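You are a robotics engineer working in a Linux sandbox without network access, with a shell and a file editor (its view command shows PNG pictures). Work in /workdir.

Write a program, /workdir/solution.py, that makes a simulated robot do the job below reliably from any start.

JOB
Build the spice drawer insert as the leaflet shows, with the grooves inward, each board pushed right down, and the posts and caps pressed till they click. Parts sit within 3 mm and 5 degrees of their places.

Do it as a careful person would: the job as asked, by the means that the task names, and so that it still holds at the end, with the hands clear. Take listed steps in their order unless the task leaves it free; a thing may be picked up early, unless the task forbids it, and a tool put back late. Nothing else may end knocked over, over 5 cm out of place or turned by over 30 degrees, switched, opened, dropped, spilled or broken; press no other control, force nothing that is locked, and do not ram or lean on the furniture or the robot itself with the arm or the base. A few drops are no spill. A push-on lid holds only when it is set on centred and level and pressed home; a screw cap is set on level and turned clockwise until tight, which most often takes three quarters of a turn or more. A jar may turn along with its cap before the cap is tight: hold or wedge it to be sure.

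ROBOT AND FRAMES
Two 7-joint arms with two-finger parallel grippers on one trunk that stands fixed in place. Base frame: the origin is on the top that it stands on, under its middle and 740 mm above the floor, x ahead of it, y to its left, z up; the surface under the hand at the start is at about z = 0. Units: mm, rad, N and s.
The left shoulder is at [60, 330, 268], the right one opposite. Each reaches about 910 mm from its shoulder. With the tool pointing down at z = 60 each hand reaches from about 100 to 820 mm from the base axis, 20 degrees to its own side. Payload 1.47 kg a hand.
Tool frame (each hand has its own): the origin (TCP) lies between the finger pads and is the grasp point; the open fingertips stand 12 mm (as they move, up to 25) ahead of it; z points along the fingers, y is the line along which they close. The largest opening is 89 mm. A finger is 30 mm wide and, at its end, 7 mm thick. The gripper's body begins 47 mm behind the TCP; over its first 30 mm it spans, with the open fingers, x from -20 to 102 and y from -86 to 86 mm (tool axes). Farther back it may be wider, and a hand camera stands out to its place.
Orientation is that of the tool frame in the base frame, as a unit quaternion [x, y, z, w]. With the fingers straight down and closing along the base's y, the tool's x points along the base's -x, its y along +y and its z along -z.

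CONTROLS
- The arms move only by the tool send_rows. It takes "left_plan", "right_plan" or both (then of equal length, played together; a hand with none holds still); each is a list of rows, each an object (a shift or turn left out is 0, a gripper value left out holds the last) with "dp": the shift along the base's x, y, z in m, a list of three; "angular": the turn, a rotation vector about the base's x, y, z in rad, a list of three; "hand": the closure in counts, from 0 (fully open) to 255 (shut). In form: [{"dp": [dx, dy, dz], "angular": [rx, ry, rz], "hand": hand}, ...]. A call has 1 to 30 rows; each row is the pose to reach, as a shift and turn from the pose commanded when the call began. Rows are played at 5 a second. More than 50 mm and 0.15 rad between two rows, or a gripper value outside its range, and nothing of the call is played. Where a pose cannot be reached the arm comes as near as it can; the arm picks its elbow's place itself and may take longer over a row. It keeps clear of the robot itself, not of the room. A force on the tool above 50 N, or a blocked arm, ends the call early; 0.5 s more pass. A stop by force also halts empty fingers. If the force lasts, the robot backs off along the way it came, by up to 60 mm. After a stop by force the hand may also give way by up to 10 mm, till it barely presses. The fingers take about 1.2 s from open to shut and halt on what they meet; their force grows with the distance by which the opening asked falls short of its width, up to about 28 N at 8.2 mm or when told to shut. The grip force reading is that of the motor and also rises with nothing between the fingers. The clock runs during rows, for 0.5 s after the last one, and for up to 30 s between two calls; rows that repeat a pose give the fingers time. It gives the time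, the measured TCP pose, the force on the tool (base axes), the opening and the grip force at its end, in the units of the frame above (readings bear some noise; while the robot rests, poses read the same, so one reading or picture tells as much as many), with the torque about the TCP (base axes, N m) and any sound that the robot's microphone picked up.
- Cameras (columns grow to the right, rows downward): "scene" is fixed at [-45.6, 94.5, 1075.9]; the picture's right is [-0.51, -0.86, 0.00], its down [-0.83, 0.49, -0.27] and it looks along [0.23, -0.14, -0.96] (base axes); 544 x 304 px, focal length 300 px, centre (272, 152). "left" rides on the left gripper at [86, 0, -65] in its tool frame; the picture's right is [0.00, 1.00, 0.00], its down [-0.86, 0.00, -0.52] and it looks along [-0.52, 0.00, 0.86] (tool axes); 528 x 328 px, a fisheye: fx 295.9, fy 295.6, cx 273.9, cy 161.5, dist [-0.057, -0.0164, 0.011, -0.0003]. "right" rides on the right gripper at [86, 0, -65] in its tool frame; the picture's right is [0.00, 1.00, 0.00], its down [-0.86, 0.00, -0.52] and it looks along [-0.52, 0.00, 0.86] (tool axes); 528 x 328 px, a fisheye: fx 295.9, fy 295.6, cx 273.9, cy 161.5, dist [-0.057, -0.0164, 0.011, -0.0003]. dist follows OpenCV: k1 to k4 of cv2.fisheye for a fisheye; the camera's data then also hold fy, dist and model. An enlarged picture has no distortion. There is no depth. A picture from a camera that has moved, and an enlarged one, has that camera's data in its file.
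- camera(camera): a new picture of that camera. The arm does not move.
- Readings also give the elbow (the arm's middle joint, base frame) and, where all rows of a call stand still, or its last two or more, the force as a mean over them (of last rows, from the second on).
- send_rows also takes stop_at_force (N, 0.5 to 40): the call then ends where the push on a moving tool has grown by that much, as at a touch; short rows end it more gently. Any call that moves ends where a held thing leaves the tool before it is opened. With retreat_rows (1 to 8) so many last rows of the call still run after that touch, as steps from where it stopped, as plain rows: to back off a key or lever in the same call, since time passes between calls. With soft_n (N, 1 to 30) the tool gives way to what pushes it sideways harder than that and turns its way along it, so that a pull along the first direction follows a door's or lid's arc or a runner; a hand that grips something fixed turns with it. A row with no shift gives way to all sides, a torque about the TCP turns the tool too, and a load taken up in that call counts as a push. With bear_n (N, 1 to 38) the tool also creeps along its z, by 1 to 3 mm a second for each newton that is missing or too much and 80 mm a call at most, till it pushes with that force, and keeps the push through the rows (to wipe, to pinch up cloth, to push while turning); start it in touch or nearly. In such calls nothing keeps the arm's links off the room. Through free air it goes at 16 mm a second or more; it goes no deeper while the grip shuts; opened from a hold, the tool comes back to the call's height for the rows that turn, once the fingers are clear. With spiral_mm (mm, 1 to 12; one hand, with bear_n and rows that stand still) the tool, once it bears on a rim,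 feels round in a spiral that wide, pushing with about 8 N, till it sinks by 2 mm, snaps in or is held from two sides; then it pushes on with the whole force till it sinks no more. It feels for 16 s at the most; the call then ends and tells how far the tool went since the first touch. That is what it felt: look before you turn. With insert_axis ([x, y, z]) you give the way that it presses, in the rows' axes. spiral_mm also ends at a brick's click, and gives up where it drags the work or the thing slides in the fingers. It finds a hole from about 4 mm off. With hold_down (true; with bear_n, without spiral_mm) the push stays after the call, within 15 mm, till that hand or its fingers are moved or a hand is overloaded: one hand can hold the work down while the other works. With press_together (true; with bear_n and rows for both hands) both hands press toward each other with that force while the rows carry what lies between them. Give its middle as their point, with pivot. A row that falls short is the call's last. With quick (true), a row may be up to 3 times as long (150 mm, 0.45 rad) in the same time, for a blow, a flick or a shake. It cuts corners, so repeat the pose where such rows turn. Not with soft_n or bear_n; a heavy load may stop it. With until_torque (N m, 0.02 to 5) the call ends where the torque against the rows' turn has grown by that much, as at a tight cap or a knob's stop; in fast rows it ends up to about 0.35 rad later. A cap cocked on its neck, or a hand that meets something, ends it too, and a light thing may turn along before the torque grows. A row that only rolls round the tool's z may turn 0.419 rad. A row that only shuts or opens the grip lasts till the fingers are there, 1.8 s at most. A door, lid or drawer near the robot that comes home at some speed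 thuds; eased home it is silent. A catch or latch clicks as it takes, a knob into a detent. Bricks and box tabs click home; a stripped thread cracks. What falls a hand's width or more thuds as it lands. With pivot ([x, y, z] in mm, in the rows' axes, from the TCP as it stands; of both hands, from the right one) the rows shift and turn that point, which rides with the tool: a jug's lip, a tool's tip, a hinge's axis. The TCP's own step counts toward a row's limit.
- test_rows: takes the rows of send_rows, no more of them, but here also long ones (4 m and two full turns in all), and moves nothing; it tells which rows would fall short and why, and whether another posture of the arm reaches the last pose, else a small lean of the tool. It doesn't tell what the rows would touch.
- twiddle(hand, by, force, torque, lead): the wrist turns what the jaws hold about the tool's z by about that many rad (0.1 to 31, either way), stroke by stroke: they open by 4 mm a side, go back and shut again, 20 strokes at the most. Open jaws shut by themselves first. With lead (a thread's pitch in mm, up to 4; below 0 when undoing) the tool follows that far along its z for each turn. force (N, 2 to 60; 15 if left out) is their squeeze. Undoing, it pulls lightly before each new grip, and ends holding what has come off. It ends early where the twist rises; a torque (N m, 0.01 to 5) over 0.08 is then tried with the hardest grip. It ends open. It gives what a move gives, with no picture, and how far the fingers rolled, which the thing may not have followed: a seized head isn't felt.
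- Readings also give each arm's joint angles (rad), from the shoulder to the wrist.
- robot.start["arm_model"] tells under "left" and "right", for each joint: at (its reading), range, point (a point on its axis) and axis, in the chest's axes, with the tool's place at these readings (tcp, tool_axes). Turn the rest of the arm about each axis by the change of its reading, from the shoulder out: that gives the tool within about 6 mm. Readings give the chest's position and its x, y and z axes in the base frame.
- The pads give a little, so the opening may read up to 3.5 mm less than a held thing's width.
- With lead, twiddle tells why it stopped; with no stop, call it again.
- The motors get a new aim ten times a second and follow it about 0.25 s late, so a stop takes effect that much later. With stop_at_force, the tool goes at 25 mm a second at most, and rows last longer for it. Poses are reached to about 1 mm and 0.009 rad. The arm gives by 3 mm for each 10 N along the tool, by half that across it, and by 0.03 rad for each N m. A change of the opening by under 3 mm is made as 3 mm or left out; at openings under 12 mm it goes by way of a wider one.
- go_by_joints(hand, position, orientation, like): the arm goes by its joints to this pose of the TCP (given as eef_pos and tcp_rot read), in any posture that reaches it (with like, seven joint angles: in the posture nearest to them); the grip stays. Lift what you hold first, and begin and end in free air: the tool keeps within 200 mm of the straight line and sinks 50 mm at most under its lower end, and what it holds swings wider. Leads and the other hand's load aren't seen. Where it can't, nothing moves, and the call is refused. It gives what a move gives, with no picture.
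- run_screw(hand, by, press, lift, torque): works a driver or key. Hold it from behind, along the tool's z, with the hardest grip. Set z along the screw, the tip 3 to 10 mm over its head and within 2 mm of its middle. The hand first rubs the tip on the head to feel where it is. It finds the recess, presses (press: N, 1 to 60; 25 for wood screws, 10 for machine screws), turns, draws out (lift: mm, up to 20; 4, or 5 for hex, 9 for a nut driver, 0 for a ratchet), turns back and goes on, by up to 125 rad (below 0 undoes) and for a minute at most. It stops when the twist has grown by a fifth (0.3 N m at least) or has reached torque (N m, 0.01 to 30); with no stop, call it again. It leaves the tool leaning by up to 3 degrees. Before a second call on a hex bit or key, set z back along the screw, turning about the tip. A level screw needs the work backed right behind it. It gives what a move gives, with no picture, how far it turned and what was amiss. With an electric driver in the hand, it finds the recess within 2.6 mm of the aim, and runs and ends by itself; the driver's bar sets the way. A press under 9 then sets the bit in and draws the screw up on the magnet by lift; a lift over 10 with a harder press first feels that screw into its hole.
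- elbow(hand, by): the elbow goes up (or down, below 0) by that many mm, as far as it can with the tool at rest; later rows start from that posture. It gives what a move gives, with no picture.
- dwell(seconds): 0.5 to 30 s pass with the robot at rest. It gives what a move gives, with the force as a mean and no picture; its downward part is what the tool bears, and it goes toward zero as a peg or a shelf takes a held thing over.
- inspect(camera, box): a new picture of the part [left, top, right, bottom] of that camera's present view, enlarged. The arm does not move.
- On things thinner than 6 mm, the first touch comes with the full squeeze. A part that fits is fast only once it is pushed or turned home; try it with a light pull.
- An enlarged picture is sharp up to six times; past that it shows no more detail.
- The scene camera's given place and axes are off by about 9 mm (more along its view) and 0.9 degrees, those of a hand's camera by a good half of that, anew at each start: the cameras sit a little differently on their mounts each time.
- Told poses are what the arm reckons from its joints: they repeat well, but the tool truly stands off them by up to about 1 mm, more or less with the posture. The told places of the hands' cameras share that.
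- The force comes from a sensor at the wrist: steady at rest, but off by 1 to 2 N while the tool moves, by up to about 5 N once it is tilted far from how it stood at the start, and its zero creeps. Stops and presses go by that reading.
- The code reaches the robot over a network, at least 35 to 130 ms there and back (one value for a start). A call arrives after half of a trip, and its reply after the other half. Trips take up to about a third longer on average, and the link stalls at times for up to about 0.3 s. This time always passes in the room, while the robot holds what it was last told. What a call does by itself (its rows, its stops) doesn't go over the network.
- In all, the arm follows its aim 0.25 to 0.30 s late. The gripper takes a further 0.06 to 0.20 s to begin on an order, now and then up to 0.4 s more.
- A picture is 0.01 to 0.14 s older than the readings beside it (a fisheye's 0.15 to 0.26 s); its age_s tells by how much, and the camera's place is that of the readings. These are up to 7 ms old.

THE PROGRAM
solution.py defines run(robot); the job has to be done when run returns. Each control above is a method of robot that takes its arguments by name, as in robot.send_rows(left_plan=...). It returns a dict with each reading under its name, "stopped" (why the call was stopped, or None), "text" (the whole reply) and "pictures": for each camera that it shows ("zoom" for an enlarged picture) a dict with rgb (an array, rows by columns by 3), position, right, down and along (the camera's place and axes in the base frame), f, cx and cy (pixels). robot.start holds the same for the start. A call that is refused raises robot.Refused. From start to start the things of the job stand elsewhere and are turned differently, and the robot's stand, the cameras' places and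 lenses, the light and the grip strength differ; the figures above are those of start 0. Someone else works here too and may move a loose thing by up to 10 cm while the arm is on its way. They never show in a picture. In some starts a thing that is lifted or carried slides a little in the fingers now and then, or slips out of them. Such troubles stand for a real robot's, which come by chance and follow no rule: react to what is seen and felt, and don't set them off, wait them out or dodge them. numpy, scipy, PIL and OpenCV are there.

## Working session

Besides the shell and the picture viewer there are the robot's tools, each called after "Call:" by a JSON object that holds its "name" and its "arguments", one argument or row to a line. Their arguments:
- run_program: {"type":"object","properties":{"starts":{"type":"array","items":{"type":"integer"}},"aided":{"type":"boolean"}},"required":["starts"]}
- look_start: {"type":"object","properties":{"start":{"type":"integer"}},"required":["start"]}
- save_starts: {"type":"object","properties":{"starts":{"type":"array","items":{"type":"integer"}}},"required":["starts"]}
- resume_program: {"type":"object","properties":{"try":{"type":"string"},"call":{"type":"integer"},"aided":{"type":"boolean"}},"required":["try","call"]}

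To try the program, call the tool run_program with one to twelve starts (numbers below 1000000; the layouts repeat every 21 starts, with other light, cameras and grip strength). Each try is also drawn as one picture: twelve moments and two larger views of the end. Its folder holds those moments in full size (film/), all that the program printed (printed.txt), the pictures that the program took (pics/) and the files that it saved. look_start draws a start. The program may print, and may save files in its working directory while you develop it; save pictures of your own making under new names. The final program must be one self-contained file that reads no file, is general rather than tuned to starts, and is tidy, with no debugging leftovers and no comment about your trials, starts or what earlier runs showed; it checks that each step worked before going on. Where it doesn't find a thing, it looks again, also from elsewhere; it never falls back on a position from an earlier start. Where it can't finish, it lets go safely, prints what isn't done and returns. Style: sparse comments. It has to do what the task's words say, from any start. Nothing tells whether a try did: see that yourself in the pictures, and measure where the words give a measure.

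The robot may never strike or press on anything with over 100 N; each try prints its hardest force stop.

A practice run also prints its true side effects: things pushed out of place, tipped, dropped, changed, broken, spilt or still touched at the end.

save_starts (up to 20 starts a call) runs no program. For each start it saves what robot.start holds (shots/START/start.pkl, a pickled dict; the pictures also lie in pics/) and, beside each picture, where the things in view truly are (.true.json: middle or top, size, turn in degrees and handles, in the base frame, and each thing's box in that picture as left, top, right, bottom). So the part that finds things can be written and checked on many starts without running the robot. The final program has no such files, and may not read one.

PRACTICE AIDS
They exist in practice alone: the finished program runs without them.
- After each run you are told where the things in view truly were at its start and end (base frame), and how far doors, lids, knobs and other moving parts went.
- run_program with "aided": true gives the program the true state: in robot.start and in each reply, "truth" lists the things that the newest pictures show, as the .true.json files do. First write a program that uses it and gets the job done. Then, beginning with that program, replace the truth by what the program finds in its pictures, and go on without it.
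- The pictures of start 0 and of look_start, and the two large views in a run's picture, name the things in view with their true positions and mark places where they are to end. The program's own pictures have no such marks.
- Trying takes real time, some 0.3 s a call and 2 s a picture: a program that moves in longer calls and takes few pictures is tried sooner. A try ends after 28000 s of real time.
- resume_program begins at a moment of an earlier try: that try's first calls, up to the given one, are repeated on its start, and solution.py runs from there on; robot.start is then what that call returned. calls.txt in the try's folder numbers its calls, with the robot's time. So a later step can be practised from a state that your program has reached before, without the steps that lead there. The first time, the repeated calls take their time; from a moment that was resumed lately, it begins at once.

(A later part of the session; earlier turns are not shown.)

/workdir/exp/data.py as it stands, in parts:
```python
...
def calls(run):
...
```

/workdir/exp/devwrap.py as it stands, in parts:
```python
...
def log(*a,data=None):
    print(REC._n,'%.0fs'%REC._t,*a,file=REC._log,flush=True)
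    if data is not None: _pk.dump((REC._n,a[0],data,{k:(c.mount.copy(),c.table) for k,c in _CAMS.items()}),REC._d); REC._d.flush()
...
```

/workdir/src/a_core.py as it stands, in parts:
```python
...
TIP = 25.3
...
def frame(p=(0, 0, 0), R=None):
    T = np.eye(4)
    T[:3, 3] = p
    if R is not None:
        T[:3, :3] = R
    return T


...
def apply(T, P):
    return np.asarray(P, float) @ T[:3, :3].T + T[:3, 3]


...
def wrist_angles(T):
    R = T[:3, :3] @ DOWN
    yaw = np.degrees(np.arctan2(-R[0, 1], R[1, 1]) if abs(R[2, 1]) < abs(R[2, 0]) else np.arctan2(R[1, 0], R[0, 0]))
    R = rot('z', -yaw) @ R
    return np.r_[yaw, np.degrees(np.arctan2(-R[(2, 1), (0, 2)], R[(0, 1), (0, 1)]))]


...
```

```bash
cd /workdir && cat src/c_stray.py src/e_room.py; cat mk.sh rs.sh exp/devwrap.py sub.py exp/data.py
```

```text
# ---------------------------------------------------------------- boards that have fallen

def box_edges(half, counts):
    """Points along a box's edges, the edges' directions, and the signs of the two faces that meet there."""
    rows = []
    for (axis, count), s, t in itertools.product(enumerate(counts), (1, -1), (1, -1)):
        along, signs = np.eye(3)[axis], np.insert((s, t), axis, 0)
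        rows += [((signs + along * ((2 * k + 1) / count - 1)) * half, along, signs) for k in range(count)]
    return np.array(rows).transpose(1, 0, 2)


class Traces:
    """The edges in a view that belong to none of the known boxes, as vectors at twice the angle of their normals."""

    def __init__(self, view, known):
        self.view, self.known = view, known + view.blockers
        P = np.concatenate([apply(T, box_edges(half, (1.5 * half).astype(int))[0]) for T, half in self.known])
        uv = view.px(P[~hidden(view.eye, P, self.known, -1)])
        self.free = np.ones(view.rgb.shape[:2], np.float32)
        self.free[tuple(uv[view.inside(uv)].round().astype(int).T[::-1])] = 0
        self.free = cv2.erode(self.free, np.ones((4, 4)))
        self.tones = np.log(view['colour'] + 0.04) @ np.array([[0.3, 0.5, 0.2], [1.5, -1.5, 0], [0, 1.5, -1.5]]).T
        dy, dx = np.gradient(cv2.GaussianBlur(self.tones, (0, 0), 0.5), axis=(0, 1))
        strength = np.hypot(norm(dx), norm(dy)) + 1e-6
        ridge = self.free * (strength / cv2.dilate(strength, np.ones((3, 3)))) ** 6 / (strength ** 2 + 0.045 ** 2)
        edges = np.dstack([ridge * (dx * dx - dy * dy).sum(2), ridge * 2 * (dx * dy).sum(2), self.free]).astype(np.float32)
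        self.maps = {sharp: cv2.GaussianBlur(edges, (0, 0), blur) * np.float32((gain, gain, 1))
                     for sharp, blur, gain in ((True, 0.7, 2), (False, 2, 4))}

    def support(self, P, along, sharp=False):
        """How well edges at the points that run that way fit, and how much each point counts."""
        uv = self.view.px(P)
        t = self.view.px(P + along) - uv
        u, v = np.moveaxis(t / (norm(t)[..., None] + 1e-9), -1, 0)
        a, b, free = np.moveaxis(self.view.sample(self.maps[sharp], uv), -1, 0)
        shown = self.view.inside(uv, 3)
        return shown * np.clip(a * (v * v - u * u) - 2 * b * u * v, -0.5, 1), shown * (0.4 + 0.6 * free)

    def segments(self):
        """Long straight edges of wood, as the pairs of points where their ends' rays meet the table."""
        view, found = self.view, []
        P = grid(around(frame(view.eye - view.cam[:3, 2] * view.eye[2] / min(view.cam[2, 2], -0.5)), 250), 1.0, 0.0)
        uv = view.px(P)
        wanted = cv2.dilate(view.sample(view['wood'], uv), np.ones((7, 7))) * view.sample(self.free, uv) * view.inside(uv, 4)
        tones = view.sample(self.tones, uv)
        for tone in (60 * tones[..., 0] + 170, 100 * tones[..., 2] + 90):
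            lines = cv2.createLineSegmentDetector(scale=0.6).detect(np.clip(tone, 0, 255).astype(np.uint8))[0]
            for a, b in np.reshape([] if lines is None else lines, (-1, 2, 2)):
                u, v = np.linspace(a, b, 12).clip(0, min(P.shape[:2]) - 1).astype(int).T
                if norm(b - a) > 40 and wanted[v, u].mean() > 0.55:
                    found.append(P[0, 0] + np.c_[[a, b], (0, 0)])
        return found


def spot_edges(traces, relief):
    """Straight edges in space that the views agree on and that stand clear of the relief, the best first."""
    heights, share, found = np.arange(2, 125, 5.0), np.linspace(0.05, 0.95, 8)[:, None], []
    for trace in traces:
        eye = trace.view.eye
        for ends in trace.segments():
            a, b = (end + np.outer(heights / eye[2], eye - end) for end in ends)
            i, j = np.nonzero(np.abs(np.subtract.outer(heights, heights)) < 0.5 * norm(ends[1] - ends[0]))
            step = (b[j] - a[i])[:, None]
            P = a[i, None] + share * step
            fits, weights = sum(np.array(other.support(P, step / 100)).sum(2) * (other is not trace) for other in traces)
            scores = fits / (weights + 6)
            k = scores.argmax()
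            if scores[k] > 0.3 and (relief.depths(P[k], 2) < 0).mean() > 0.4:
                found.append((scores[k] * norm(step[k, 0]) ** 0.5, a[i[k]], b[j[k]]))
    edges = []
    for _, a, b in sorted(found, key=lambda f: -f[0]):
        if not any(norm(np.cross([a - c, b - c], d - c)).max() < 4 * norm(d - c) for c, d in edges):
            edges.append((a, b))
    return edges


def lengthwise(middle, x):
    """The frame that has its x that way and its y level."""
    x = x / norm(x)
    y = np.cross((0, 0, 1), x) / norm(x[:2])
    return frame(middle, np.c_[x, y, np.cross(x, y)])


class Slab:
    """The shape of a board about its middle, by which it is found in any attitude."""

    def __init__(self, board):
        self.board, self.half = board, board.body[0][1]
        self.P, self.along, self.signs = box_edges(self.half, (10, 0, 4))
        self.face = grid((-0.9, 0.91, -0.7, 0.71), 0.45, 0.0)[..., (0, 2, 1)].reshape(-1, 3) * self.half

    def rate(self, traces, poses, sharp=False):
        """How well the views show the board at each of the poses; all but the first only count as near that one."""
        R, p = np.swapaxes(poses[:, :3, :3], 1, 2), poses[:, None, :3, 3]
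        P, along, face = self.P @ R + p, self.along @ R, self.face @ R + p
        total, weight = np.zeros((2, *P.shape[:2]))
        for trace in traces:
            view, (fits, counts) = trace.view, trace.support(P, along, sharp)
            shown = (((view.eye - p) @ poses[:, :3, :3] - self.P) * self.signs).max(2) > 0
            if sharp:
                shown &= ~hidden(view.eye, P[0], trace.known, -2)
            uv = view.px(face)
            bare = (view.sample(view['table'], uv) * view.inside(uv)).mean(1, keepdims=True)
            total, weight = total + shown * (fits - 2 * bare * counts), weight + shown * counts
        rims = [self.signs[:, axis] == s for axis in (2, 0) for s in (1, -1)]
        return np.dot((0.3, 0.3, 0.2, 0.2), [total[:, k].sum(1) / (weight[:, k].sum(1) + k.sum() / 3) for k in rims])

    def refine(self, traces, T, spread=(3, 3, 3, 100, 25, 25)):
        """The best rating near the pose, and where it is."""
        random = np.random.default_rng(0)
        for k in range(10):
            line = lengthwise(T[:3, 3], T[:3, 0])
            steps = random.normal(size=(100, 6)) * spread * 0.75 ** k * (np.arange(100) > 0)[:, None]
            scores = self.rate(traces, np.array([line @ twist(v) for v in steps]) @ inv(line) @ T, k > 2)
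            T = line @ twist(steps[scores.argsort()[-5:]].mean(0)) @ inv(line) @ T
        return self.rate(traces, T[None], True)[0], T

    def guess(self, traces, a, b):
        """The best rating and pose of the board with one of its long edges on the line from a to b."""
        line, play = lengthwise((a + b) / 2, b - a), max(self.half[0] - norm(b - a) / 2, 0) + 8
        poses = np.array([line @ frame(R=rot('x', roll)) @ frame(self.half * (0, side, -1)) for roll in range(-135, 136, 9) for side in (1, -1)])
        poses = np.concatenate([frame(line[:3, 0] * shift) @ poses for shift in np.arange(-play, play + 1, 4)])
        traces = sorted(traces, key=lambda trace: norm(trace.view.px(line[:3, 3]) - trace.view.c))[:7]
        scores = self.rate(traces, poses) - (poses[:, 2, 3] - np.abs(poses[:, 2, :3]) @ self.half < -5)
        return scores.max(), poses[scores.argmax()], traces

    def slots(self, traces, T):
        """How well the views that face the board show its slots."""
        P, total = np.array([(x + dx, 0, self.board.slotted * z) for x in self.board.slots for dx in (3, -3) for z in (7, 12, 17, 22)]), 0
        for trace in traces:
            eye = apply(inv(T), trace.view.eye)
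            fits = trace.support(apply(T, P + (0, np.sign(eye[1]) * self.half[1], 0)), T[:3, 2])[0]
            total += fits.clip(0).sum() * ramp(abs(eye[1]) / norm(eye), 0.25, 0.5)
        return total

    def spot(self, traces, edges):
        """The rating and the pose of the board that shows best on any of the edges."""
        guesses = sorted((self.guess(traces, *edge) for edge in edges[:16]), key=lambda guess: -guess[0])
        found = [(*self.refine(close, T), close) for _, T, close in guesses[:5]]
        found = [(rating, T, close) for rating, T, close in found if inside(apply(T, 0.8 * self.face), close[0].known).mean() < 0.2]
        log('spot', self.board.name, len(edges), [round(float(f[0]), 2) for f in found])
        if not found:
            return 0, None
        _, T, close = max(found, key=lambda f: f[0])
        rating, T = self.refine(close, T, (2, 1.5, 1.5, 50, 12, 12))
        log('slots', [round(float(self.slots(traces, Q)), 1) for Q in (T, T @ frame(R=rot('x', 180)))] if self.board.slots else '')
        T = max((T, T @ frame(R=rot('x', 180))), key=lambda Q: 3 * Q[2, 2] + (self.slots(traces, Q) if self.board.slots else 0))
        return rating, T @ inv(self.board.body[0][0])


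class Fallen:
    """A board that lies astray: steep, and then taken by its faces, or flat, and then taken by its long edges.

    Its frame lies under the middle of the board as the jaws will set it straight, with x along it.
    """
    hands, turns, rest = dict(left=0, right=1), [np.eye(4)], frame((0, 0, 8))

    def __init__(self, board, T):
        self.board, self.name, self.width = board, board.name, board.width
        middle, half = board.body[0]
        line = lengthwise(apply(T, middle[:3, 3]), T[:3, 0])
        tilted = inv(line) @ T @ middle
        roll = np.degrees(np.arctan2(tilted[2, 1], tilted[1, 1]))
        quarters, reach = round(roll / 90), np.abs(tilted[2, :3]) @ half
        self.flat, self.square = quarters % 2 == 1, abs(wrap(roll, 90)) < 8
        self.inverted = abs(quarters) == 2 and bool(board.slots)
        under = frame((0, 0, reach if self.flat else board.height - reach))
        self.pose, self.body = line @ inv(under), [(under @ tilted, half)]
        quarters *= self.flat or self.inverted
        self.straight = frame((0, 0, half[1 if self.flat else 2]), rot('x', 90 * quarters)) @ inv(middle)

    def grasps(self):
        _, y, z = skin(self.body, 2).T
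        depths = ((0, -5), (1, 0.5)) if self.flat else ((0, z.max() - 26), (2, z.max() - 17), (5, z.max() - 11))
        grasps = []
        for (cost, tips), x, yaw, lean, room in itertools.product(depths, np.linspace(-1, 1, 9), (0, 180), (0, 15, -15, 30), (16, 9)):
            span = y[z > tips]
            width = np.ptp(span)
            tool = moved(low_pinch(x * (self.board.length / 2 - 14), yaw, lean, tip_reach(width)), 0, span.min() + width / 2, tips - 1.5)
            grasps.append(Grasp(cost + abs(x) + abs(lean) / 6 + 16 / room, tool, width, width + room, max(width - self.width - 1, 0)))
        return grasps

    def measure(self, view, T, known):
        slab, traces, middle = Slab(self.board), [Traces(view, known)], T @ self.body[0][0]
        before, (rating, Q) = slab.rate(traces, middle[None], True)[0], slab.refine(traces, middle, (2, 3, 0, 0, 0, 15))
        log('measure', round(before, 2), round(rating, 2), gap(middle, Q))
        return None if max(before, rating) < 0.12 else Q @ inv(self.body[0][0]) if rating > before + 0.05 else T


def astray(board, T):
    kind = Fallen(board, T)
    return Thing(kind, kind.pose)


def resting(kind, T):
    """What a part is once it has been set down in that pose."""
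    if not isinstance(kind, Fallen):
        return Thing(kind, T)
    T = T @ inv(kind.rest) @ kind.straight
    return astray(kind.board, T) if kind.flat or kind.inverted else Thing(kind.board, T, doubt=-5)


# ---------------------------------------------------------------- room to move

ROOM = (-320, 960, -1000, 800)
POLE, WALL, TALL = (-15, 0), -790.0, 900.0
MARGINS = (2, 6, 12)


def floor_map(views, kind, P):
    """The highest value that any of the views shows at each point, and which points show at all."""
    values = np.array([np.where(view.shows(P, 3), view.sample(view[kind], view.px(P)), -1) for view in views]).max(0)
    return np.maximum(values, 0).astype(np.float32), values >= 0


def spot_leaflet(views, base):
    """The frame in the middle of the foot of the leaflet's stand, with x pointing behind it, or None."""
    T = None
    for res, yaws in ((6.0, np.arange(-60, 61, 4)), (3.0, np.arange(-3, 3.5, 0.75))):
        P = grid((0, 800, -800, 440) if T is None else around(T, 260), res, 2.0)
        table, seen = floor_map(views, 'table', P)
        seen &= ~within(base, P, 156, 116) & (np.abs(P[..., 0] - 300) < 350)
        cores = [rect(res, 70, res, y) for y in (-140, 0, 140)] + [rect(25, 200, 25)]
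        rims = [rect(1.5 * res, 210, -1.5 * res)] + [rect(20, res, 20, s * (210 + res)) for s in (1, -1)]
        found = match(1 - table, seen, P, cores, rims, yaws + (0 if T is None else yaw_of(T)), 50)
        if not found:
            return T
        T = found[0][1]
    return T


def ground_heights(arms, views=(), base=None):
    """Heights of the wall, the robot's feet and, as far as the views show them, the racks and the leaflet's stand."""
    P = grid(ROOM, 2.0, 0.0)
    heights = np.zeros(P.shape[:2], np.float32)
    if views:
        Q = grid(TABLE, 4.0, 5.0) + (1, 1, 0)
        racks = (floor_map(views, 'table', Q)[0] < 0.5) & (floor_map(views, 'wood', Q)[0] > 0.5) & ~within(base, Q, 156, 116)
        racks = cv2.morphologyEx(racks.repeat(2, 0).repeat(2, 1).astype(np.uint8), cv2.MORPH_OPEN, np.ones((3, 3)))
        heights[(TABLE[2] - ROOM[2]) // 2:, (TABLE[0] - ROOM[0]) // 2:][:racks.shape[0], :racks.shape[1]] = 20 * racks
        leaflet = spot_leaflet(views, base)
        if leaflet is not None:
            under = within(leaflet @ frame((97, 0, 0)), P, 99, 214)
            heights[under] = np.clip(12 + 1.75 * apply(inv(leaflet), P[under])[:, 0], 10, 268)
    for arm in arms:
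        heights[norm(P[..., :2] - arm.shoulder[:2]) < 63] = 180
    heights[norm(P[..., :2] - POLE) < 52] = 90
    heights[(norm(P[..., :2] - POLE) < 24) | (P[..., 1] < WALL)] = TALL
    return heights


class Relief:
    """The heights of all that stands on the table, widened by each of the margins."""

    def __init__(self, ground, boxes):
        tops, level = np.zeros_like(ground), [np.abs(T[2, :3]).max() > 0.999 for T, _ in boxes]
        for P in sorted((skin([b], 1000) for b in itertools.compress(boxes, level)), key=lambda P: P[:, 2].max()):
            hull = cv2.convexHull(np.round(8 * (P[:, :2] - ROOM[::2])).astype(np.int32))
            cv2.fillConvexPoly(tops, hull, P[:, 2].max(), shift=4)
        for P in (skin([b], 1.4) for b, is_level in zip(boxes, level) if not is_level):
            np.maximum.at(tops, self.cells(P, tops), P[:, 2])
        heights = np.maximum(ground, tops)
        self.maps = {m: cv2.dilate(heights, cv2.getStructuringElement(cv2.MORPH_ELLIPSE, (m + 1, m + 1))) for m in MARGINS}

    @staticmethod
    def cells(P, heights):
        return tuple(np.clip(np.round((P[:, 1::-1] - ROOM[2::-2]) / 2).astype(int), 0, np.array(heights.shape) - 1).T)

    def depths(self, P, margin):
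        """How far each point would have to rise to be clear."""
        return self.maps[margin][self.cells(P, self.maps[margin])] - P[:, 2]

    def depth(self, P, margin):
        return float(self.depths(P, margin).max())

    def crowding(self, P):
        """A cost for how tight the place of the points is; infinite where they don't fit."""
        return next((cost for margin, cost in zip(MARGINS[::-1], (0, 0.5, 3)) if self.depth(P, margin) < -0.5), np.inf)

    def over(self, poses, points):
        """The poses, raised so that the points of each pass over all that lies between, or None."""
        depths = np.array([[self.depth(P, margin) for margin in (12, 2)] for P in points])
        depths[:2] *= depths[:2] < (np.inf, 300)
        z = [T[2, 3] for T in poses] + np.maximum(np.where(depths[:, 0] < 300, *depths.T) + 15, 0)
        z = np.maximum(z, np.maximum(np.r_[z[1:], 0], np.r_[0, z[:-1]]) - 10)
        z = np.minimum(np.maximum.accumulate(z), np.maximum.accumulate(z[::-1])[::-1])
        return [at_height(T, height) for T, height in zip(poses, z)] + poses[-1:] if z.max() < 480 else None


#!/bin/bash
cd /workdir; cat src/[a-z]*.py $@ exp/devwrap.py > solution.py; python -m py_compile solution.py; wc -l solution.py
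#!/bin/bash
# rs.sh extra.py|- run:call ... : build a solution that resumes at those checkpoints
cd /workdir; x=$1; shift; [ $x = - ] && x=; python exp/mkres.py $@ && ./mk.sh $x tmp/resume.py


# ---- dev wrapper
import pickle as _pk, time as _tm
np.set_printoptions(precision=2, suppress=True, linewidth=220, legacy='1.25')
class _Rec:
    def __init__(s, robot):
        s._r=robot; s.start=robot.start; s.Refused=robot.Refused; s._f=open('calls.pkl','wb'); s._n=0; s._t=0
        s._log=open('log.txt','w'); s._d=open('data.pkl','wb'); s._truth=None
        _pk.dump(('start',{},s._pack(robot.start)),s._f)
    def _pack(s,r):
        r=dict(r); r['pictures']={k:dict(p,rgb=cv2.imencode('.png',p['rgb'])[1]) for k,p in (r.get('pictures') or {}).items()}
        return r
    def __getattr__(s,name):
        fn=getattr(s._r,name)
        def call(**kw):
            s._n+=1
            try: r=fn(**kw)
            except s.Refused as e:
                _pk.dump((name,kw,str(e)),s._f); s._f.flush(); log('refused',name,e); raise
            s._t=r.get('t',s._t); s._truth=r.get('truth') or s._truth
            if r.get('stopped') and 'as much as was asked' not in r['stopped']: log('STOP',r['stopped'])
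            for l in r['text'].split('\n'):
                if name!='test_rows' and ('heard' in l or 'leant' in l or 'out of reach' in l): log('   ',l)
            _pk.dump((name,kw,s._pack(r)),s._f); s._f.flush()
            return r
        return call
def log(*a,data=None):
    print(REC._n,'%.0fs'%REC._t,*a,file=REC._log,flush=True)
    if data is not None: _pk.dump((REC._n,a[0],data,{k:(c.mount.copy(),c.table) for k,c in _CAMS.items()}),REC._d); REC._d.flush()
_CAMS={}
_init=Arm.__init__
def _arm_init(self,robot,name): _init(self,robot,name); _CAMS[name]=self.camera
Arm.__init__=_arm_init
_run=run
def run(robot):
    global REC
    REC=_Rec(robot); t=_tm.time(); c=_tm.process_time()
    try: _run(REC)
    finally: log('real %.0f s, cpu %.0f s'%(_tm.time()-t,_tm.process_time()-c))
import base64 as _b64, zlib as _zl
_KINDS=[STANDING,LYING,CAP,*BOARDS]
def _things(l): return [(-1-BOARDS.index(t.kind.board),t.pose@t.kind.body[0][0]@inv(t.kind.board.body[0][0])) if isinstance(t.kind,Fallen) else (_KINDS.index(t.kind),t.pose) for t in l]
def _thing(k,T): return astray(BOARDS[-1-k],T) if k<0 else Thing(_KINDS[k],T)
def _state(job):
    return dict(n=REC._n,settled=job.settled,base=job.base,ground=job.ground,loose=_things(job.loose),fitted=_things(job.fitted),
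        arms=[dict(camera=dict(a.camera.__dict__),**{k:getattr(a,k) for k in ('offset','looks','aim','parked','pose','shoulder')}) for a in job.arms])
_step=Job.step
def _ck(self,*a):
    if not any(x.load for x in self.arms) and len(self.fitted)<len(STEPS):
        open('ck_%d.txt'%REC._n,'wb').write(_b64.b64encode(_zl.compress(_pk.dumps(_state(self)))))
    if len(self.fitted)<len(STEPS): log('STEP',len(self.fitted),STEPS[len(self.fitted)][0].name)
    return _step(self,*a)
Job.step=_ck
if 'RESUME' in globals():
    def _prep(self):
        s=_pk.loads(_zl.decompress(_b64.b64decode(RESUME[min(RESUME,key=lambda t:abs(t-REC.start.get('t',0)))]))); REC._n=s['n']
        self.base,self.ground=s['base'],s['ground']; self.settled=s.get('settled',s['base'])
        self.loose=[_thing(k,T) for k,T in s['loose']]; self.fitted=[Thing(_KINDS[k],T) for k,T in s['fitted']]
        for a,d in zip(self.arms,s['arms']): a.camera.__dict__.update(d.pop('camera')); a.__dict__.update(d)
        _pk.dump(('skip',s['n'],None),REC._f)
    _build=Job.build
    def _b(self): _prep(self); self.ready=True; _build(self)
    Job.build=_b
    _init2=Arm.__init__
    def _arm_init2(self,robot,name):
        robot.start.setdefault('arm_model',{k:{'point':[[0,0,0]]} for k in ('left','right')}); robot.start.setdefault('chest position',[0,0,0])
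        _init2(self,robot,name)
    Arm.__init__=_arm_init2
_look=Arm.look
def _look2(arm):
    v=_look(arm); tr=REC._truth
    if arm.load and tr:
        T=v.tool@arm.load.pose; k=arm.load.kind; c=apply(T@k.body[0][0],(0,0,0))
        t=min(tr,key=lambda t:norm(np.array(t['centre'])-c)); d=np.array(t['centre'])-c
        if norm(d)<40: log('held',k.name,np.round(d@v.tool[:3,:3]).astype(int),'yaw',round(wrap(t['yaw']-yaw_of(T),90)),'tilt',t['tilt'])
    return v
Arm.look=_look2
def sub(f,a,b,n=1):
    f='/workdir/src/'+f; s=open(f).read(); assert s.count(a)==n,(f,a,s.count(a)); open(f,'w').write(s.replace(a,b))
def block(f,a,b,new):
    f='/workdir/src/'+f; s=open(f).read(); assert s.count(a)==1,(f,a,s.count(a)); i=s.index(a); j=s.index(b,i) if b else len(s); open(f,'w').write(s[:i]+new+s[j:])
A,B,C,D,E,F='a_core.py b_see.py c_parts.py d_arm.py e_room.py f_job.py'.split()
import sys,glob,pickle,time,os
sys.path.insert(0,'/workdir')
for _f in sorted(glob.glob('/workdir/src/*.py')): exec(compile(open(_f).read(),_f,'exec'))
from tools_sheet import sheet
np.set_printoptions(precision=2, suppress=True, linewidth=220)
def calls(run):
    f=open(run+'/calls.pkl','rb'); out=[]
    while True:
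        try: c=pickle.load(f)
        except Exception: return out
        if c[0]=='skip': out+=[out[0]]*c[1]; continue
        if isinstance(c[2],dict):
            if 'left_grip_width' in c[2]: last=c[2]
            else: c[2].update({k:v for k,v in last.items() if k.startswith(('left_','right_'))})
        out.append(c)
def pic(p): return dict(p,rgb=cv2.imdecode(p['rgb'],1))
def view_of(c,cams):
    n,kw,r=c; cam=kw['camera']; p=r['pictures'].get('zoom') or r['pictures'][cam]
    v=View(pic(p),cams[cam],r[cam+'_grip_width']); v.name=cam; v.truth=r.get('truth'); return v
TAGS='Rcal0 Rcal1 Rcal2 Rcal3 Rcal4 Rlong Rshort Rcap0 Rcap1 Lpost0 Lpost1 Lcal0 Lcal1 Lcal2'.split()
def survey(i):
    cs=calls(f'/workdir/runs/01{2 if i<10 else 3}_start{i}'); out={}; k=-1; cams={'left':Camera(),'right':Camera()}
    for c in cs:
        if c[0]=='camera': k+=1; out[TAGS[k]]=view_of(c,cams); out[TAGS[k]].zooms=[]
        if c[0]=='inspect': out[TAGS[k]].zooms.append(view_of(c,cams))
    return out
def truth(V,name):
    out={}
    for v in V.values():
        for t in v.truth:
            if t['name']==name: out[tuple(t['centre'])]=t
    return list(out.values())
def ortho(v,x0,x1,y0,y1,res,z=0,image=None):
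    X,Y=np.meshgrid(np.arange(x1,x0,-res),np.arange(y1,y0,-res),indexing='ij')
    P=np.stack([X,Y,0*X+z],-1); uv=v.px(P)
    return v.sample(v.rgb if image is None else image,uv),v.inside(uv)&~hidden(v.eye,P,v.blockers,2),P
def bgr(im): return np.ascontiguousarray(np.clip(im,0,255).astype(np.uint8)[...,::-1])
def draw(v,outline,T,scale=1,im=None,col=(0,0,255)):
    if im is None: im=cv2.resize(bgr(v.rgb),None,fx=scale,fy=scale,interpolation=cv2.INTER_CUBIC)
    for u in v.px(apply(T,outline.P)):
        if np.abs(u).max()<3000: cv2.circle(im,tuple(np.round(((u+.5)*scale-.5)*16).astype(int)),12,col,-1,cv2.LINE_AA,4)
    return im
def rectified(v,T,w,h,res,tick=1,gain=1.0):
    """picture on plane z=0 of frame T; x right, y up"""
    X,Y=np.meshgrid(np.arange(-w,w,res)+res/2,np.arange(h,-h,-res)-res/2)
    P=apply(T,np.stack([X,Y,0*X],-1)); im=bgr(v.sample(v.rgb,v.px(P))*gain)
    H,W=im.shape[:2]
    for k in range(-int(w),int(w)+1,tick):
        x=int(round((k+w)/res)); cv2.line(im,(x,H-1),(x,H-(14 if k%5==0 else 6)),(0,255,255) if k else (0,0,255),1)
    for k in range(-int(h),int(h)+1,tick):
        y=int(round((h-k)/res)); cv2.line(im,(0,y),(14 if k%5==0 else 6,y),(0,255,255) if k else (0,0,255),1)
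    return im
def profile(v,T,a,b,half=0.5,kind='bright',res=0.05):
    a,b=np.array(a,float),np.array(b,float); L=norm(b-a); u=(b-a)/L; n=np.cross(u,(0,0,1))
    s=np.arange(0,L,res); P=a+s[:,None,None]*u+np.linspace(-half,half,9)[:,None]*n
    y=v.sample(v[kind],v.px(apply(T,P))).mean(1); d=gaussian_filter1d(y,3,order=1)/res
    pk=[k for k in range(1,len(s)-1) if abs(d[k])>=abs(d[k-1]) and abs(d[k])>abs(d[k+1]) and abs(d[k])>0.15*np.abs(d).max()]
    return [(round(float((a+s[k]*u)@u),2),round(float(d[k]),2)) for k in pk]
def log(*a,**k): pass
def records(run):
    f=open(run+'/data.pkl','rb'); out=[]
    while True:
        try: out.append(pickle.load(f))
        except Exception: return out
def view_at(cs,n,mounts):
    while cs[n][0] not in ('camera','inspect'): n-=1
    cams={}
    for k,(m,t) in mounts.items(): cams[k]=Camera(); cams[k].mount=m; cams[k].table=t
    return view_of(cs[n],cams)
KINDS={'Standing':STANDING,'Lying':LYING,'Cap':CAP}
```

```bash
cd /workdir && cat lg.sh ar.sh; ./lg.sh 041_start27 | head -120 | cut -c1-200
```

```text
#!/bin/bash
# lg.sh run [grep -v pattern]   (run may be a glob)
for d in /workdir/runs/$1/; do echo "== $(basename $d)"; grep -E '^[0-9]+ [0-9]+s' $d/log.txt | grep -vE "${2:-XXXX}" | grep -v 'as far as the arm can: row 1$' | sed -E 's/array//g; s/ +/ /g' | cut -c1-200; done
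#!/bin/bash
# ar.sh run pattern before after [count]: log lines around a pattern
./lg.sh $1 "${6:-XXXX}" | grep -m${5:-1} -B$3 -A$4 -E "$2" | sed -E 's/^([0-9]+) [0-9]+s /\1 /; s/\(\(/(/; s/\)\)/)/' | cut -c1-130
== 041_start27
55 71s cal left 4 [ 296.74 -187.14 12.03] 85.29 1.0 [ -1.98 0.34 -11.2 0.89 4.26 -5.48]
82 102s cal right 6 [ 295.87 -187.67 11.67] 85.38 1.0 [ -1.54 1.03 -11.87 5.95 2.45 3.08]
82 102s loose [('capC', 4), ('long dividerB', 2), ('long sideB', 2), ('postL', 4), ('short dividerB', 3), ('short sideB', 2)]
82 102s STEP 0 post
82 102s slide 131 148 (([20., 0., 0.]), ([0., 0., 0.]))
85 122s lower 2.8 [ 0.2 -0.5 0.7] [-0.01 -0.04 0.03] False
92 130s base [0.74 3.38 0. ] 1.0 [1.0]
92 130s slid (([0.74, 3.38, 0. ]), ([0. , 0. , 0.02])) 150
94 130s plan right post 0 [2. 0.5 0.1] [312. 253.] [-100. 45. 0.] [-154. -45. -0.]
99 138s examine post 1 (([-0.88, 0.02, 0. ]), 2.4)
104 145s grip post 22 22.1 [ 0.35 0.34 -0.62] [-0.1 -0.4 -0.1]
109 154s lower 20.0 [-0.2 -0.6 0.7] [ 0. -0.02 0.01] False
113 157s plan right post 0 [0. 0.5 0. ] [ 317. -184.] [-154. -0. -0.] [-94. -0. -0.]
118 160s examine post 1 (([ 0.13, -0.71, 0.68]), -0.1)
123 167s grip post 22 22.1 [ 0. -0.08 -0.74] [-0.6 -0.4 -0.1]
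129 173s held post [0 0 2] yaw 0 tilt 0
129 173s track [1.72 0. 0. ] -0.06 0.94
129 173s align [ 1.7 0.24 -41.06] [ 4.71 1.29 -0.3 ]
133 177s held post [-1 0 1] yaw 0 tilt 0
133 177s track [-0.58 0.09 0. ] 0.01 1.0
133 177s align [-0.39 -0.09 0.24] [ 4.61 0.94 -0.1 ]
134 179s lower 9.7 [-0.6 -0.2 -0.7] [ 0.05 -0.1 0.01] False
135 182s rub 1.2 3.4 [-0.5 -0.4 -0.5]
136 184s lower 1.1 [-0.6 -0.8 1.3] [ 0.03 -0.11 0.01] False
137 185s press 63.4 [ 0.3 -2.4 5.8] False
138 186s press 63.3 [-1. -2.9 11.2] False
139 186s press 63.2 [-2.7 -3.3 15.9] False
140 187s heard: snap
140 187s press 62.4 [-3.5 -2.7 20.6] True
143 191s STEP 1 post
152 199s plan left post 1 [1.5 0.7 0.5] [393. 327.] [130. 52. -0.] [-154. -38. 0.]
157 204s examine post 1 (([0.22, 0.46, 0. ]), -1.1)
162 211s grip post 22 22.1 [ 0.17 0.32 -0.2 ] [-0.5 0.1 -0.7]
167 220s lower 19.5 [-0.9 0.3 1.2] [ 0.08 -0.09 0. ] False
174 230s plan right post 0 [1.2 0.5 1. ] [ 321. -183.] [-154. -15. 0.] [176. -15. -0.]
179 235s examine post 1 (([ 1.69, -0.05, 1.04]), 0.1)
184 242s grip post 22 22.1 [0.49 0.33 0.2 ] [-0.6 0.1 -0.2]
190 247s track [-0.25 -1.84 0. ] 0.05 1.0
190 247s align [ -0.23 -2.01 -40.75] [-2.28 1.92 4.68]
194 251s track [-0.41 0.15 0. ] 0.06 0.99
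194 251s align [-0.12 0.23 0.18] [-2.65 2.29 5.56]
197 253s track [ 0.55 -0. 0. ] -0.02 0.99
197 253s align [0.05 0.23 0.57] [-2.72 2.12 -3.51]
198 255s lower 1.8 [0.2 0.4 0.6] [ 0.06 -0.03 -0.01] False
199 256s press 64.8 [-1.2 -0.3 6.3] False
200 257s press 64.7 [-2.6 0.4 12.6] False
201 258s press 64.6 [-3.6 0.5 17.7] False
202 259s heard: snap
202 259s press 63.2 [-3.8 1.6 20.7] True
206 264s STEP 2 post
215 268s plan right post 4 [ 1. 0.9 20. ] [154. 179.] [-20. -0. -0.] [-154. -0. -0.]
221 277s examine post 1 (([1.47, 1.58, 0. ]), 1.7)
226 286s grip post 22 22.1 [-0.49 0.44 -0.35] [ 0.2 0.1 -0.1]
231 295s lower 18.4 [ 0.2 -0.1 -0.6] [0.05 0.02 0. ] False
235 298s plan right post 0 [0. 0.5 0.4] [ 330. -180.] [-154. -30. -0.] [-64. 60. -0.]
240 302s examine post 1 (([-0.3 , -0.83, 0. ]), -0.1)
247 311s grip post 22 22.1 [ 0.05 -0.15 -0.08] [ 0.2 -0.1 0.4]
253 322s lower 17.3 [ 0.2 -1.1 0.5] [ 0.07 0.01 -0.01] False
257 325s plan right post 0 [0. 0.5 0. ] [ 323. -101.] [-154. -0. -0.] [176. -0. -0.]
263 333s examine post 1 (([ 0.33, -0.73, 0.45]), -0.2)
268 340s grip post 22 22.1 [-0.17 0.09 0.02] [ 0. -0.6 0. ]
274 345s held post [1 0 1] yaw 0 tilt 1
274 345s track [-0.56 0.01 0. ] -0.03 0.99
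274 345s align [ -0.9 0.22 -41.37] [-1.18 1.7 3.15]
278 350s held post [0 0 2] yaw 0 tilt 1
278 350s track [-0.04 -0. 0. ] 0.0 0.96
278 350s align [-0.44 0.1 -0.17] [-1.39 1.73 3.18]
279 351s lower 2.0 [-0.2 -0.7 0.7] [ 0.11 -0.01 -0.01] False
280 352s press 64.3 [-1.6 -0.1 5.3] False
281 353s press 64.3 [-3.9 -0.1 10.6] False
282 354s press 64.2 [-4.8 -0.1 14.9] False
283 355s press 64.1 [-4.5 -0.7 20.1] False
284 356s press 64.0 [-4.9 -0.7 23.7] False
285 357s press 63.8 [-3.7 0. 24.8] False
286 357s press 58.5 [-0.1 0.1 16.5] False
287 358s press 58.4 [-2.1 -0.1 22.3] False
288 359s press 57.9 [-1. -0.8 24.8] False
289 360s press 53.4 [-0.5 0.3 20.3] False
293 365s STEP 3 post
298 370s lower -0.3 [ 0.1 -0.4 0.9] [ 0.09 0.02 -0.01] False
299 371s press 100.6 [-0.2 -0.5 4.2] False
300 372s press 100.7 [-0.4 -0.3 7.7] False
301 373s press 100.5 [-0.6 -0.8 11.3] False
302 374s press 100.4 [-1. -0.5 17.1] False
303 375s press 100.4 [-1.3 -0.5 18.7] False
304 376s press 99.9 [-2.2 0.1 24.1] False
305 376s press 99.9 [-3.4 -1.2 28.6] False
306 377s press 99.9 [-2.6 -0.4 31.3] False
307 378s press 99.8 [-3. -0.1 35.1] False
308 379s STOP stopped in row 1 (right hand): the force on the tool passed its limit at 65 N (the readings are from after the stop); the commanded pose is now the measured one
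308 379s heard: snap
308 379s SETBACK stopped in row 1 (right hand): the force on the tool passed its limit at 65 N (the readings are from after the stop); the commanded pose is now the measured one
310 382s STEP 3 post
315 388s lower -1.4 [ 0.2 -0.3 0.7] [0.08 0.01 0. ] False
316 389s press 99.5 [-1.8 -0.4 5. ] False
317 390s press 99.5 [-4.7 -0.3 10. ] False
318 390s press 99.4 [-5.1 0. 14. ] False
319 391s press 99.4 [-5.4 0.7 17.4] False
320 392s press 99.4 [-6.5 -1.3 23.5] False
321 393s press 99.4 [-7. -0.9 27. ] False
322 394s press 99.4 [-5.4 0.2 30.4] False
323 395s press 99.3 [-5.6 1. 33.9] False
324 396s press 99.3 [-5.2 -1. 37.2] False
325 396s press 99.3 [-4.2 -0.6 38.5] False
326 397s press 99.3 [-3.1 0.2 39.4] False
327 398s press 99.3 [-2.4 0.6 40.7] False
328 399s press 99.2 [-1.9 1.2 42. ] False
329 400s press 99.2 [-4.1 1.1 46.7] False
329 400s home post -1.8 46.7 False
330 401s STEP 3 post
335 406s lower -1.4 [ 0.7 -0.1 2.1] [ 0.14 0.01 -0.01] False
336 407s press 99.5 [-1.6 0. 7.6] False
337 408s press 99.4 [-4.4 0.2 12.8] False
338 409s press 99.4 [-2.7 1.2 15.8] False
339 410s press 99.4 [-2.6 1.9 19.4] False
340 410s press 99.4 [-2.3 0.1 22.4] False
341 411s press 99.4 [-3.6 0.5 28.6] False
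342 412s press 99.4 [-3.4 1. 32.3] False
343 413s press 99.4 [-3.8 1.8 35.9] False
```

```bash
cd /workdir && grep -h "passed its limit" runs/0{2,3,4}*/log.txt | sed -E 's/.*limit at ([0-9]+) N.*/\1/' | sort -n | uniq -c; grep -B2 -A1 "passed its limit" runs/0{3,4}*/log.txt | cut -c1-190 | head -80; ./lg.sh 041_start27 | sed -n 120,175p | cut -c1-150
```

```text
      2 50
      2 65
runs/033_start11/log.txt-97 140s DRAG cap lean 20 N 8 [-15.    25.98   0.  ] [ 1.2 -3.3  8.8] [-14.69  24.79   0.  ]
runs/033_start11/log.txt-104 151s lower -1.2 [-0.4  0.1  1.5] [-0.11  0.06  0.01] False
runs/033_start11/log.txt:106 155s STOP stopped in row 8 (left hand): the force on the tool passed its limit at 50 N (the readings are from after the stop); the commanded pose is now the meas
runs/033_start11/log.txt:106 155s FAILED stopped in row 8 (left hand): the force on the tool passed its limit at 50 N (the readings are from after the stop); the commanded pose is now the me
runs/033_start11/log.txt-113 171s GIVER right 270 (array([ 1.01,  0.86, -0.4 ]), array([-0.  , -0.  ,  0.01])) [-1.28 -0.92  2.24  2.49  0.11 -1.5  -0.9 ] [ 26.  -76.  420.2] [ 2.5 -0.1 -0.8
--
runs/041_start27/log.txt-306 377s press 99.9 [-2.6 -0.4 31.3] False
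runs/041_start27/log.txt-307 378s press 99.8 [-3.  -0.1 35.1] False
runs/041_start27/log.txt:308 379s STOP stopped in row 1 (right hand): the force on the tool passed its limit at 65 N (the readings are from after the stop); the commanded pose is now the mea
runs/041_start27/log.txt-308 379s     heard: snap
runs/041_start27/log.txt:308 379s SETBACK stopped in row 1 (right hand): the force on the tool passed its limit at 65 N (the readings are from after the stop); the commanded pose is now the 
runs/041_start27/log.txt-310 382s STEP 3 post
343 413s press 99.4 [-3.8 1.8 35.9] False
344 414s press 99.4 [-3. 2.2 37.5] False
345 415s press 99.5 [-1.4 -1.8 38.7] False
346 416s press 99.5 [-2.1 -2. 40.4] False
347 416s press 99.5 [-2.5 -1.4 44.3] False
348 417s press 99.4 [-1.6 -1. 45.4] False
348 417s home post -1.6 45.4 False
349 419s STEP 3 post
354 424s lower -2.0 [ 0.4 -0.5 0. ] [ 0.11 0.05 -0.01] False
355 424s press 97.0 [ 0.4 -0.5 0.3] False
356 425s press 94.3 [ 0.2 -0.4 -0.1] False
356 425s home post -6.7 -0.1 False
357 427s SETBACK a post is not on its seat
391 466s base [-12.03 5.57 0. ] -4.3 [0.94]
391 466s loose [('capC', 4), ('long dividerB', 2), ('long sideB', 2), ('postL', 1), ('postS', 1), ('short dividerB', 3), ('short sideB', 2)]
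391 466s STEP 2 post
393 466s plan right post 0 [0. 0.5 3. ] [ 381. -327.] [170. -0. -0.] [172. -0. -0.]
398 484s examine post 1 (([ 6.69, -0.46, 2.16]), 1.9)
403 490s grip post 22 22.1 [-0.13 -0.24 -0.15] [ 0.5 -1. -0.3]
409 494s held post [-3 2 14] yaw 0 tilt 10
409 494s track [-3.34 3.35 0. ] 0.25 0.14
409 494s SETBACK the base is not where it was
412 499s heard: thud
426 514s held post [ 7 -4 26] yaw 11 tilt 70
428 516s STOP stopped in row 4 (right hand): the held thing left the tool; the commanded pose is now the measured one
428 516s heard: thud, thud
428 516s SETBACK a post slipped out of the fingers
435 525s skipped view [150. 212.47 325.92] 0
461 555s base [-75.73 32.45 0. ] -57.2 [0.08, 0.88]
461 555s missing {'post': 1} [ 319.04 -132.41]
461 555s skipped view [ 182.84 -126.06 203.67] 3
478 585s skipped view [ 253.89 -234.01 214.89] 0
478 585s missing {'post': 1} [ 304.99 -180.33]
495 608s skipped view [ 288.42 -138.07 246.08] 0
499 608s skipped view [ 354.78 -307.27 203.67] 0
499 608s skipped view [ 229.71 -274.68 214.89] 0
499 608s missing {'post': 1} (340, -470)
522 641s skipped view [ 258.72 -579.48 203.67] inf
522 641s skipped view [ 220.1 -456.15 214.89] 0
522 641s missing {'post': 1} (360, 130)
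549 675s loose [('capC', 4), ('long dividerB', 2), ('long sideB', 2), ('postL', 1), ('postS', 1), ('short dividerB', 3), ('short sideB', 2)]
549 675s STEP 2 post
549 675s slide 95 124 (([ 20., -28., 0.]), ([0. , 0. , 0.16]))
555 695s lower 3.0 [ 0.8 -1.2 0.6] [ 0.19 0.02 -0.01] False
558 699s STOP stopped in row 3 (right hand): the held thing left the tool; the commanded pose is now the measured one
564 705s base [-3.63 10.65 0. ] -2.8 [0.93]
564 705s slid (([-3.63, 10.65, 0. ]), ([ 0. , 0. , -0.05])) 120
566 705s plan right post 0 [2.5 0.5 0.4] [ 397. -175.] [-160. -30. 0.] [-149. -30. -0.]
571 713s examine post 0 None
571 713s SETBACK a post is not where it was
605 753s base [-0.29 0.42 0. ] -0.1 [0.89]
605 753s loose [('capC', 4), ('long dividerB', 2), ('long sideB', 2), ('postL', 1), ('postS', 2), ('short dividerB', 3), ('short sideB', 2)]
605 753s STEP 2 post
607 753s plan right post 0 [1.2 0.5 4.9] [ 413. -176.] [-150. -15. 0.] [-149. -15. -0.]
613 772s examine post 1 None
613 772s SETBACK a post is not where it was
```

```bash
cd /workdir && cat > tmp/p1.py <<'E'
from exp.data import *
cs=calls('runs/041_start27')
for n in list(range(297,311))+list(range(314,331))+list(range(334,350))+list(range(353,357)):
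    name,kw,r=cs[n]
    if name!='send_rows': continue
    T=frame(r['right_eef_pos'],Rotation.from_quat(r['right_tcp_rot']).as_matrix())
    tr=[t for t in (r.get('truth') or []) if t['name'].startswith('base')]
    print(n,np.round(apply(T,(0,0,TIP)),1),np.round(wrist_angles(T)),np.array(r['right_ft_force']),np.round(1000*np.array(kw['right_plan'][-1]['dp']),1))
E
PYTHONPATH=. python tmp/p1.py
```

```text
Traceback (most recent call last):
  File "/workdir/tmp/p1.py", line 1, in <module>
    from exp.data import *
  File "/workdir/exp/data.py", line 3, in <module>
    for _f in sorted(glob.glob('/workdir/src/*.py')): exec(compile(open(_f).read(),_f,'exec'))
                                                      ~~~~^^^^^^^^^^^^^^^^^^^^^^^^^^^^^^^^^^^^
  File "/workdir/src/a_core.py", line 8, in <module>
    import cv2
ModuleNotFoundError: No module named 'cv2'
```

```bash
cd /workdir && echo $PYTHONPATH; PYTHONPATH=.:$PYTHONPATH python tmp/p1.py
```

```text
297 [ 403.  -327.4  118.5] [-180.   -0.   -0.] [ 0.3 -0.4  0. ] [0. 0. 0.]
298 [ 403.3 -327.3   75.7] [-180.   -0.   -0.] [ 0.1 -0.4  0.9] [ -0.    0.  -44.9]
299 [ 404.2 -327.5   75.6] [-180.    0.    0.] [-0.2 -0.5  4.2] [ 0.   0.  -2.2]
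300 [ 404.9 -327.7   75.7] [-180.    0.    0.] [-0.4 -0.3  7.7] [ 0.   0.  -2.2]
301 [ 406.3 -327.2   75.5] [-180.    0.    0.] [-0.6 -0.8 11.3] [ 0.   0.  -2.2]
302 [ 407.7 -327.6   75.4] [-180.    1.    0.] [-1.  -0.5 17.1] [ 0.   0.  -2.2]
303 [ 408.2 -327.6   75.4] [-180.    1.    0.] [-1.3 -0.5 18.7] [ 0.   0.  -2.2]
304 [ 409.1 -327.7   74.9] [-180.    1.    0.] [-2.2  0.1 24.1] [ 0.   0.  -2.2]
305 [ 409.3 -327.5   74.9] [-180.    1.    0.] [-3.4 -1.2 28.6] [-0.9  0.  -2.2]
306 [ 409.3 -327.5   74.9] [-180.    1.    0.] [-2.6 -0.4 31.3] [-1.2  0.  -2.2]
307 [ 409.3 -327.5   74.8] [-180.    1.    0.] [-3.  -0.1 35.1] [-1.  0. -2.]
308 [ 405.2 -326.8   74.7] [-180.    1.    0.] [ 0.3 -0.3  0.2] [-1.2  0.  -1.5]
309 [ 405.6 -327.4   73.8] [-180.    1.    0.] [ 0.  -0.7  0.1] [0. 0. 0.]
310 [ 405.5 -326.9  164.4] [-180.    1.    0.] [ 0.  -0.6  0. ] [ 0.  0. 90.]
314 [ 403.2 -327.3  118.2] [-180.   -0.    0.] [ 0.1 -0.6  0.1] [0. 0. 0.]
315 [ 402.7 -327.6   74.6] [-180.   -0.    0.] [ 0.2 -0.3  0.7] [ -0.2  -0.  -45.1]
316 [ 402.8 -327.6   74.5] [-180.   -0.    0.] [-1.8 -0.4  5. ] [ 0.   0.  -2.2]
317 [ 402.8 -327.6   74.5] [-180.   -0.    0.] [-4.7 -0.3 10. ] [ 0.   0.  -2.2]
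318 [ 402.8 -327.6   74.4] [-180.   -0.    0.] [-5.1  0.  14. ] [-1.2  0.  -2.2]
319 [ 403.  -327.6   74.4] [-180.    0.    0.] [-5.4  0.7 17.4] [-1.2  0.  -2.2]
320 [ 403.  -327.6   74.4] [-180.    0.    0.] [-6.5 -1.3 23.5] [-1.2  0.  -2.2]
321 [ 403.  -327.6   74.4] [-180.    0.    0.] [-7.  -0.9 27. ] [-1.2  0.  -2.2]
322 [ 402.9 -327.6   74.4] [-180.    1.    0.] [-5.4  0.2 30.4] [-1.2  0.  -2.2]
323 [ 403.  -327.6   74.3] [-180.    1.    0.] [-5.6  1.  33.9] [-1.2  0.  -2.1]
324 [ 403.  -327.6   74.3] [-180.    1.    0.] [-5.2 -1.  37.2] [-1.2  0.  -1.6]
325 [ 403.  -327.6   74.3] [-180.    1.    0.] [-4.2 -0.6 38.5] [-1.2  0.  -1.2]
326 [ 403.  -327.6   74.3] [-180.    1.    0.] [-3.1  0.2 39.4] [-1.2  0.  -1.2]
327 [ 403.  -327.5   74.3] [-180.    2.    0.] [-2.4  0.6 40.7] [-1.2  0.  -1.2]
328 [ 403.  -327.    74.2] [-180.    2.    0.] [-1.9  1.2 42. ] [-1.   0.  -1.2]
329 [ 403.  -327.    74.2] [-180.    2.    0.] [-4.1  1.1 46.7] [ 0.   0.  -1.2]
330 [ 390.2 -327.5  109.9] [180.  -0.  -0.] [ 0.1 -0.4  0.1] [ 0.  0. 60.]
334 [ 403.2 -327.2  118.9] [-180.   -0.   -0.] [ 0.2 -0.3 -0.3] [0. 0. 0.]
335 [ 403.2 -327.    74.6] [180.  -0.  -0.] [ 0.7 -0.1  2.1] [ -0.2  -0.1 -45. ]
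336 [ 403.2 -327.    74.5] [-180.   -0.   -0.] [-1.6  0.   7.6] [ 0.   0.  -2.2]
337 [ 403.2 -327.1   74.4] [-180.   -0.    0.] [-4.4  0.2 12.8] [ 0.   0.  -2.2]
338 [ 403.2 -327.    74.4] [-180.   -0.   -0.] [-2.7  1.2 15.8] [-1.2  0.  -2.2]
339 [ 403.3 -327.1   74.4] [180.  -0.  -0.] [-2.6  1.9 19.4] [-1.1  0.  -2.2]
340 [ 403.3 -327.1   74.4] [-180.    0.    0.] [-2.3  0.1 22.4] [-1.   0.  -2.2]
341 [ 403.3 -327.1   74.4] [-180.    0.    0.] [-3.6  0.5 28.6] [-0.9  0.  -2.2]
342 [ 403.3 -327.1   74.4] [180.   0.   0.] [-3.4  1.  32.3] [-1.2  0.  -2.2]
343 [ 403.3 -327.1   74.4] [180.   0.   0.] [-3.8  1.8 35.9] [-1.2  0.  -1.8]
344 [ 403.3 -327.1   74.4] [180.   0.   0.] [-3.   2.2 37.5] [-1.2  0.  -1.4]
345 [ 403.3 -327.    74.5] [180.   1.   0.] [-1.4 -1.8 38.7] [-1.2  0.9 -1.2]
346 [ 403.3 -327.    74.5] [180.   1.   0.] [-2.1 -2.  40.4] [ 0.   0.  -1.2]
347 [ 403.4 -327.    74.5] [180.   1.   0.] [-2.5 -1.4 44.3] [-0.8  0.  -1.2]
348 [ 403.3 -327.    74.4] [180.   1.   0.] [-1.6 -1.  45.4] [-1.   0.  -1.2]
349 [ 392.1 -326.3  110.3] [180.  -0.  -0.] [ 0.4 -0.4 -0.1] [ 0.  0. 60.]
353 [ 403.3 -327.6  118.8] [180.  -0.  -0.] [ 0.2 -0.4 -0.2] [0. 0. 0.]
354 [ 402.4 -326.9   74. ] [-180.   -0.   -0.] [ 0.4 -0.5  0. ] [ -0.2   0.1 -45. ]
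355 [ 402.4 -327.1   72. ] [180.  -0.  -0.] [ 0.4 -0.5  0.3] [ 0.   0.  -2.2]
356 [ 402.2 -326.9   69.3] [180.  -0.  -0.] [ 0.2 -0.4 -0.1] [ 0.   0.  -2.2]
```

```bash
cd /workdir && cat > tmp/p2.py <<'E'
import glob,re,collections
for f in sorted(glob.glob('runs/04[01]_start*/log.txt')+glob.glob('runs/039_start*/log.txt')):
    on=False; kind=None
    for l in open(f):
        w=l.split()
        if len(w)<3: continue
        if w[2]=='STEP':
            if on and (len(seq)>1 or abs(seq[0])>1.5): print(f[5:17],n,kind,ab,seq)
            on=False; kind=' '.join(w[3:])
        if w[2]=='abut': ab=re.sub(r'\s+',' ',l.split('[')[1].split(']')[0]).split()[0]
        if w[2]=='probe' and w[3]=='-1': on=True; seq=[]; n=w[0]
        if on and w[2]=='lower': seq.append(float(w[3]))
E
python tmp/p2.py
```

```text
041_start13/ 630 7 short side 2.4 [1.7, 1.7, 1.7, 1.6, 1.6, 1.6]
041_start15/ 615 4 long side 1.2 [2.1, 2.1, 2.1, 2.1, 2.1, 2.1]
041_start15/ 678 5 long side 0. [1.9, 1.9, 1.9, 1.9, 1.9, 1.9]
041_start15/ 741 6 short side 1.2 [1.7, 1.7, 1.6, 1.6, 1.6, 1.6]
041_start15/ 847 8 long divider 2.4 [1.8, 1.8, 1.8, 1.8, 1.8, 1.7]
041_start15/ 915 9 long divider 3.6 [2.0, 2.0, 2.0, 2.0, 2.0, 1.9]
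041_start16/ 490 5 long side 1.2 [4.8, 4.5, 4.3, 3.8, 3.8, 3.8]
041_start16/ 598 7 short side 1.2 [1.9, 1.5]
041_start16/ 655 8 long divider 0. [39.4, 39.1, 38.6, 38.3, 38.0, 37.7]
041_start16/ 748 8 long divider 4.8 [1.5, 1.4]
041_start16/ 810 9 long divider 3.6 [2.0, 1.9, 1.9, 1.9, 1.9, 1.9]
041_start16/ 877 10 short divider 3.6 [1.7, 1.7, 1.7, 1.7, 1.7, 1.4]
041_start17/ 546 6 short side 0. [1.7, 1.7, 1.6, 1.6, 1.6, 1.6]
041_start17/ 659 8 long divider 3.6 [36.7, 36.5, 36.1, 35.6, 35.0, 34.7]
041_start19/ 490 7 short side 2.4 [2.2, 2.2, 2.1, 2.1, 2.1, 2.1]
041_start23/ 531 7 short side 4.8 [1.7, 1.7, 1.7, 1.7, 1.6, 1.6]
041_start23/ 654 9 long divider 3.6 [2.3, 2.3, 2.3, 2.3, 2.3, 2.3]
041_start23/ 720 10 short divider 0. [25.7, 25.8, 25.9, 25.6, 1.0]
041_start23/ 827 12 short divider 2.4 [6.9, 6.9, 7.0, 7.0, 7.0, 6.9]
041_start24/ 1030 10 short divider 4.8 [38.7, 38.2, 37.8, 36.8, 36.4, 35.9]
041_start25/ 1465 4 long side 2.4 [1.5, 1.5, 1.5, 1.6, 1.5, 1.5]
041_start25/ 1529 5 long side 1.2 [1.6, 1.5, 1.5, 1.5, 1.5, 1.5]
041_start25/ 1690 8 long divider 2.4 [5.2, 5.1, 5.1, 5.1, 5.1, 5.1]
041_start25/ 1757 9 long divider 3.6 [6.8, 6.8, 6.7, 6.7, 6.6, 6.7]
041_start25/ 2026 12 short divider 1.2 [1.6, 1.6, 1.6, 1.6, 1.6, 1.6]
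041_start29/ 683 8 long divider 4.8 [39.0, 38.8, 37.1, 37.2, 36.2, 35.9]
041_start33/ 730 8 long divider 2.4 [8.2, 8.2, 8.2, 8.2, 8.2, 8.2]
```

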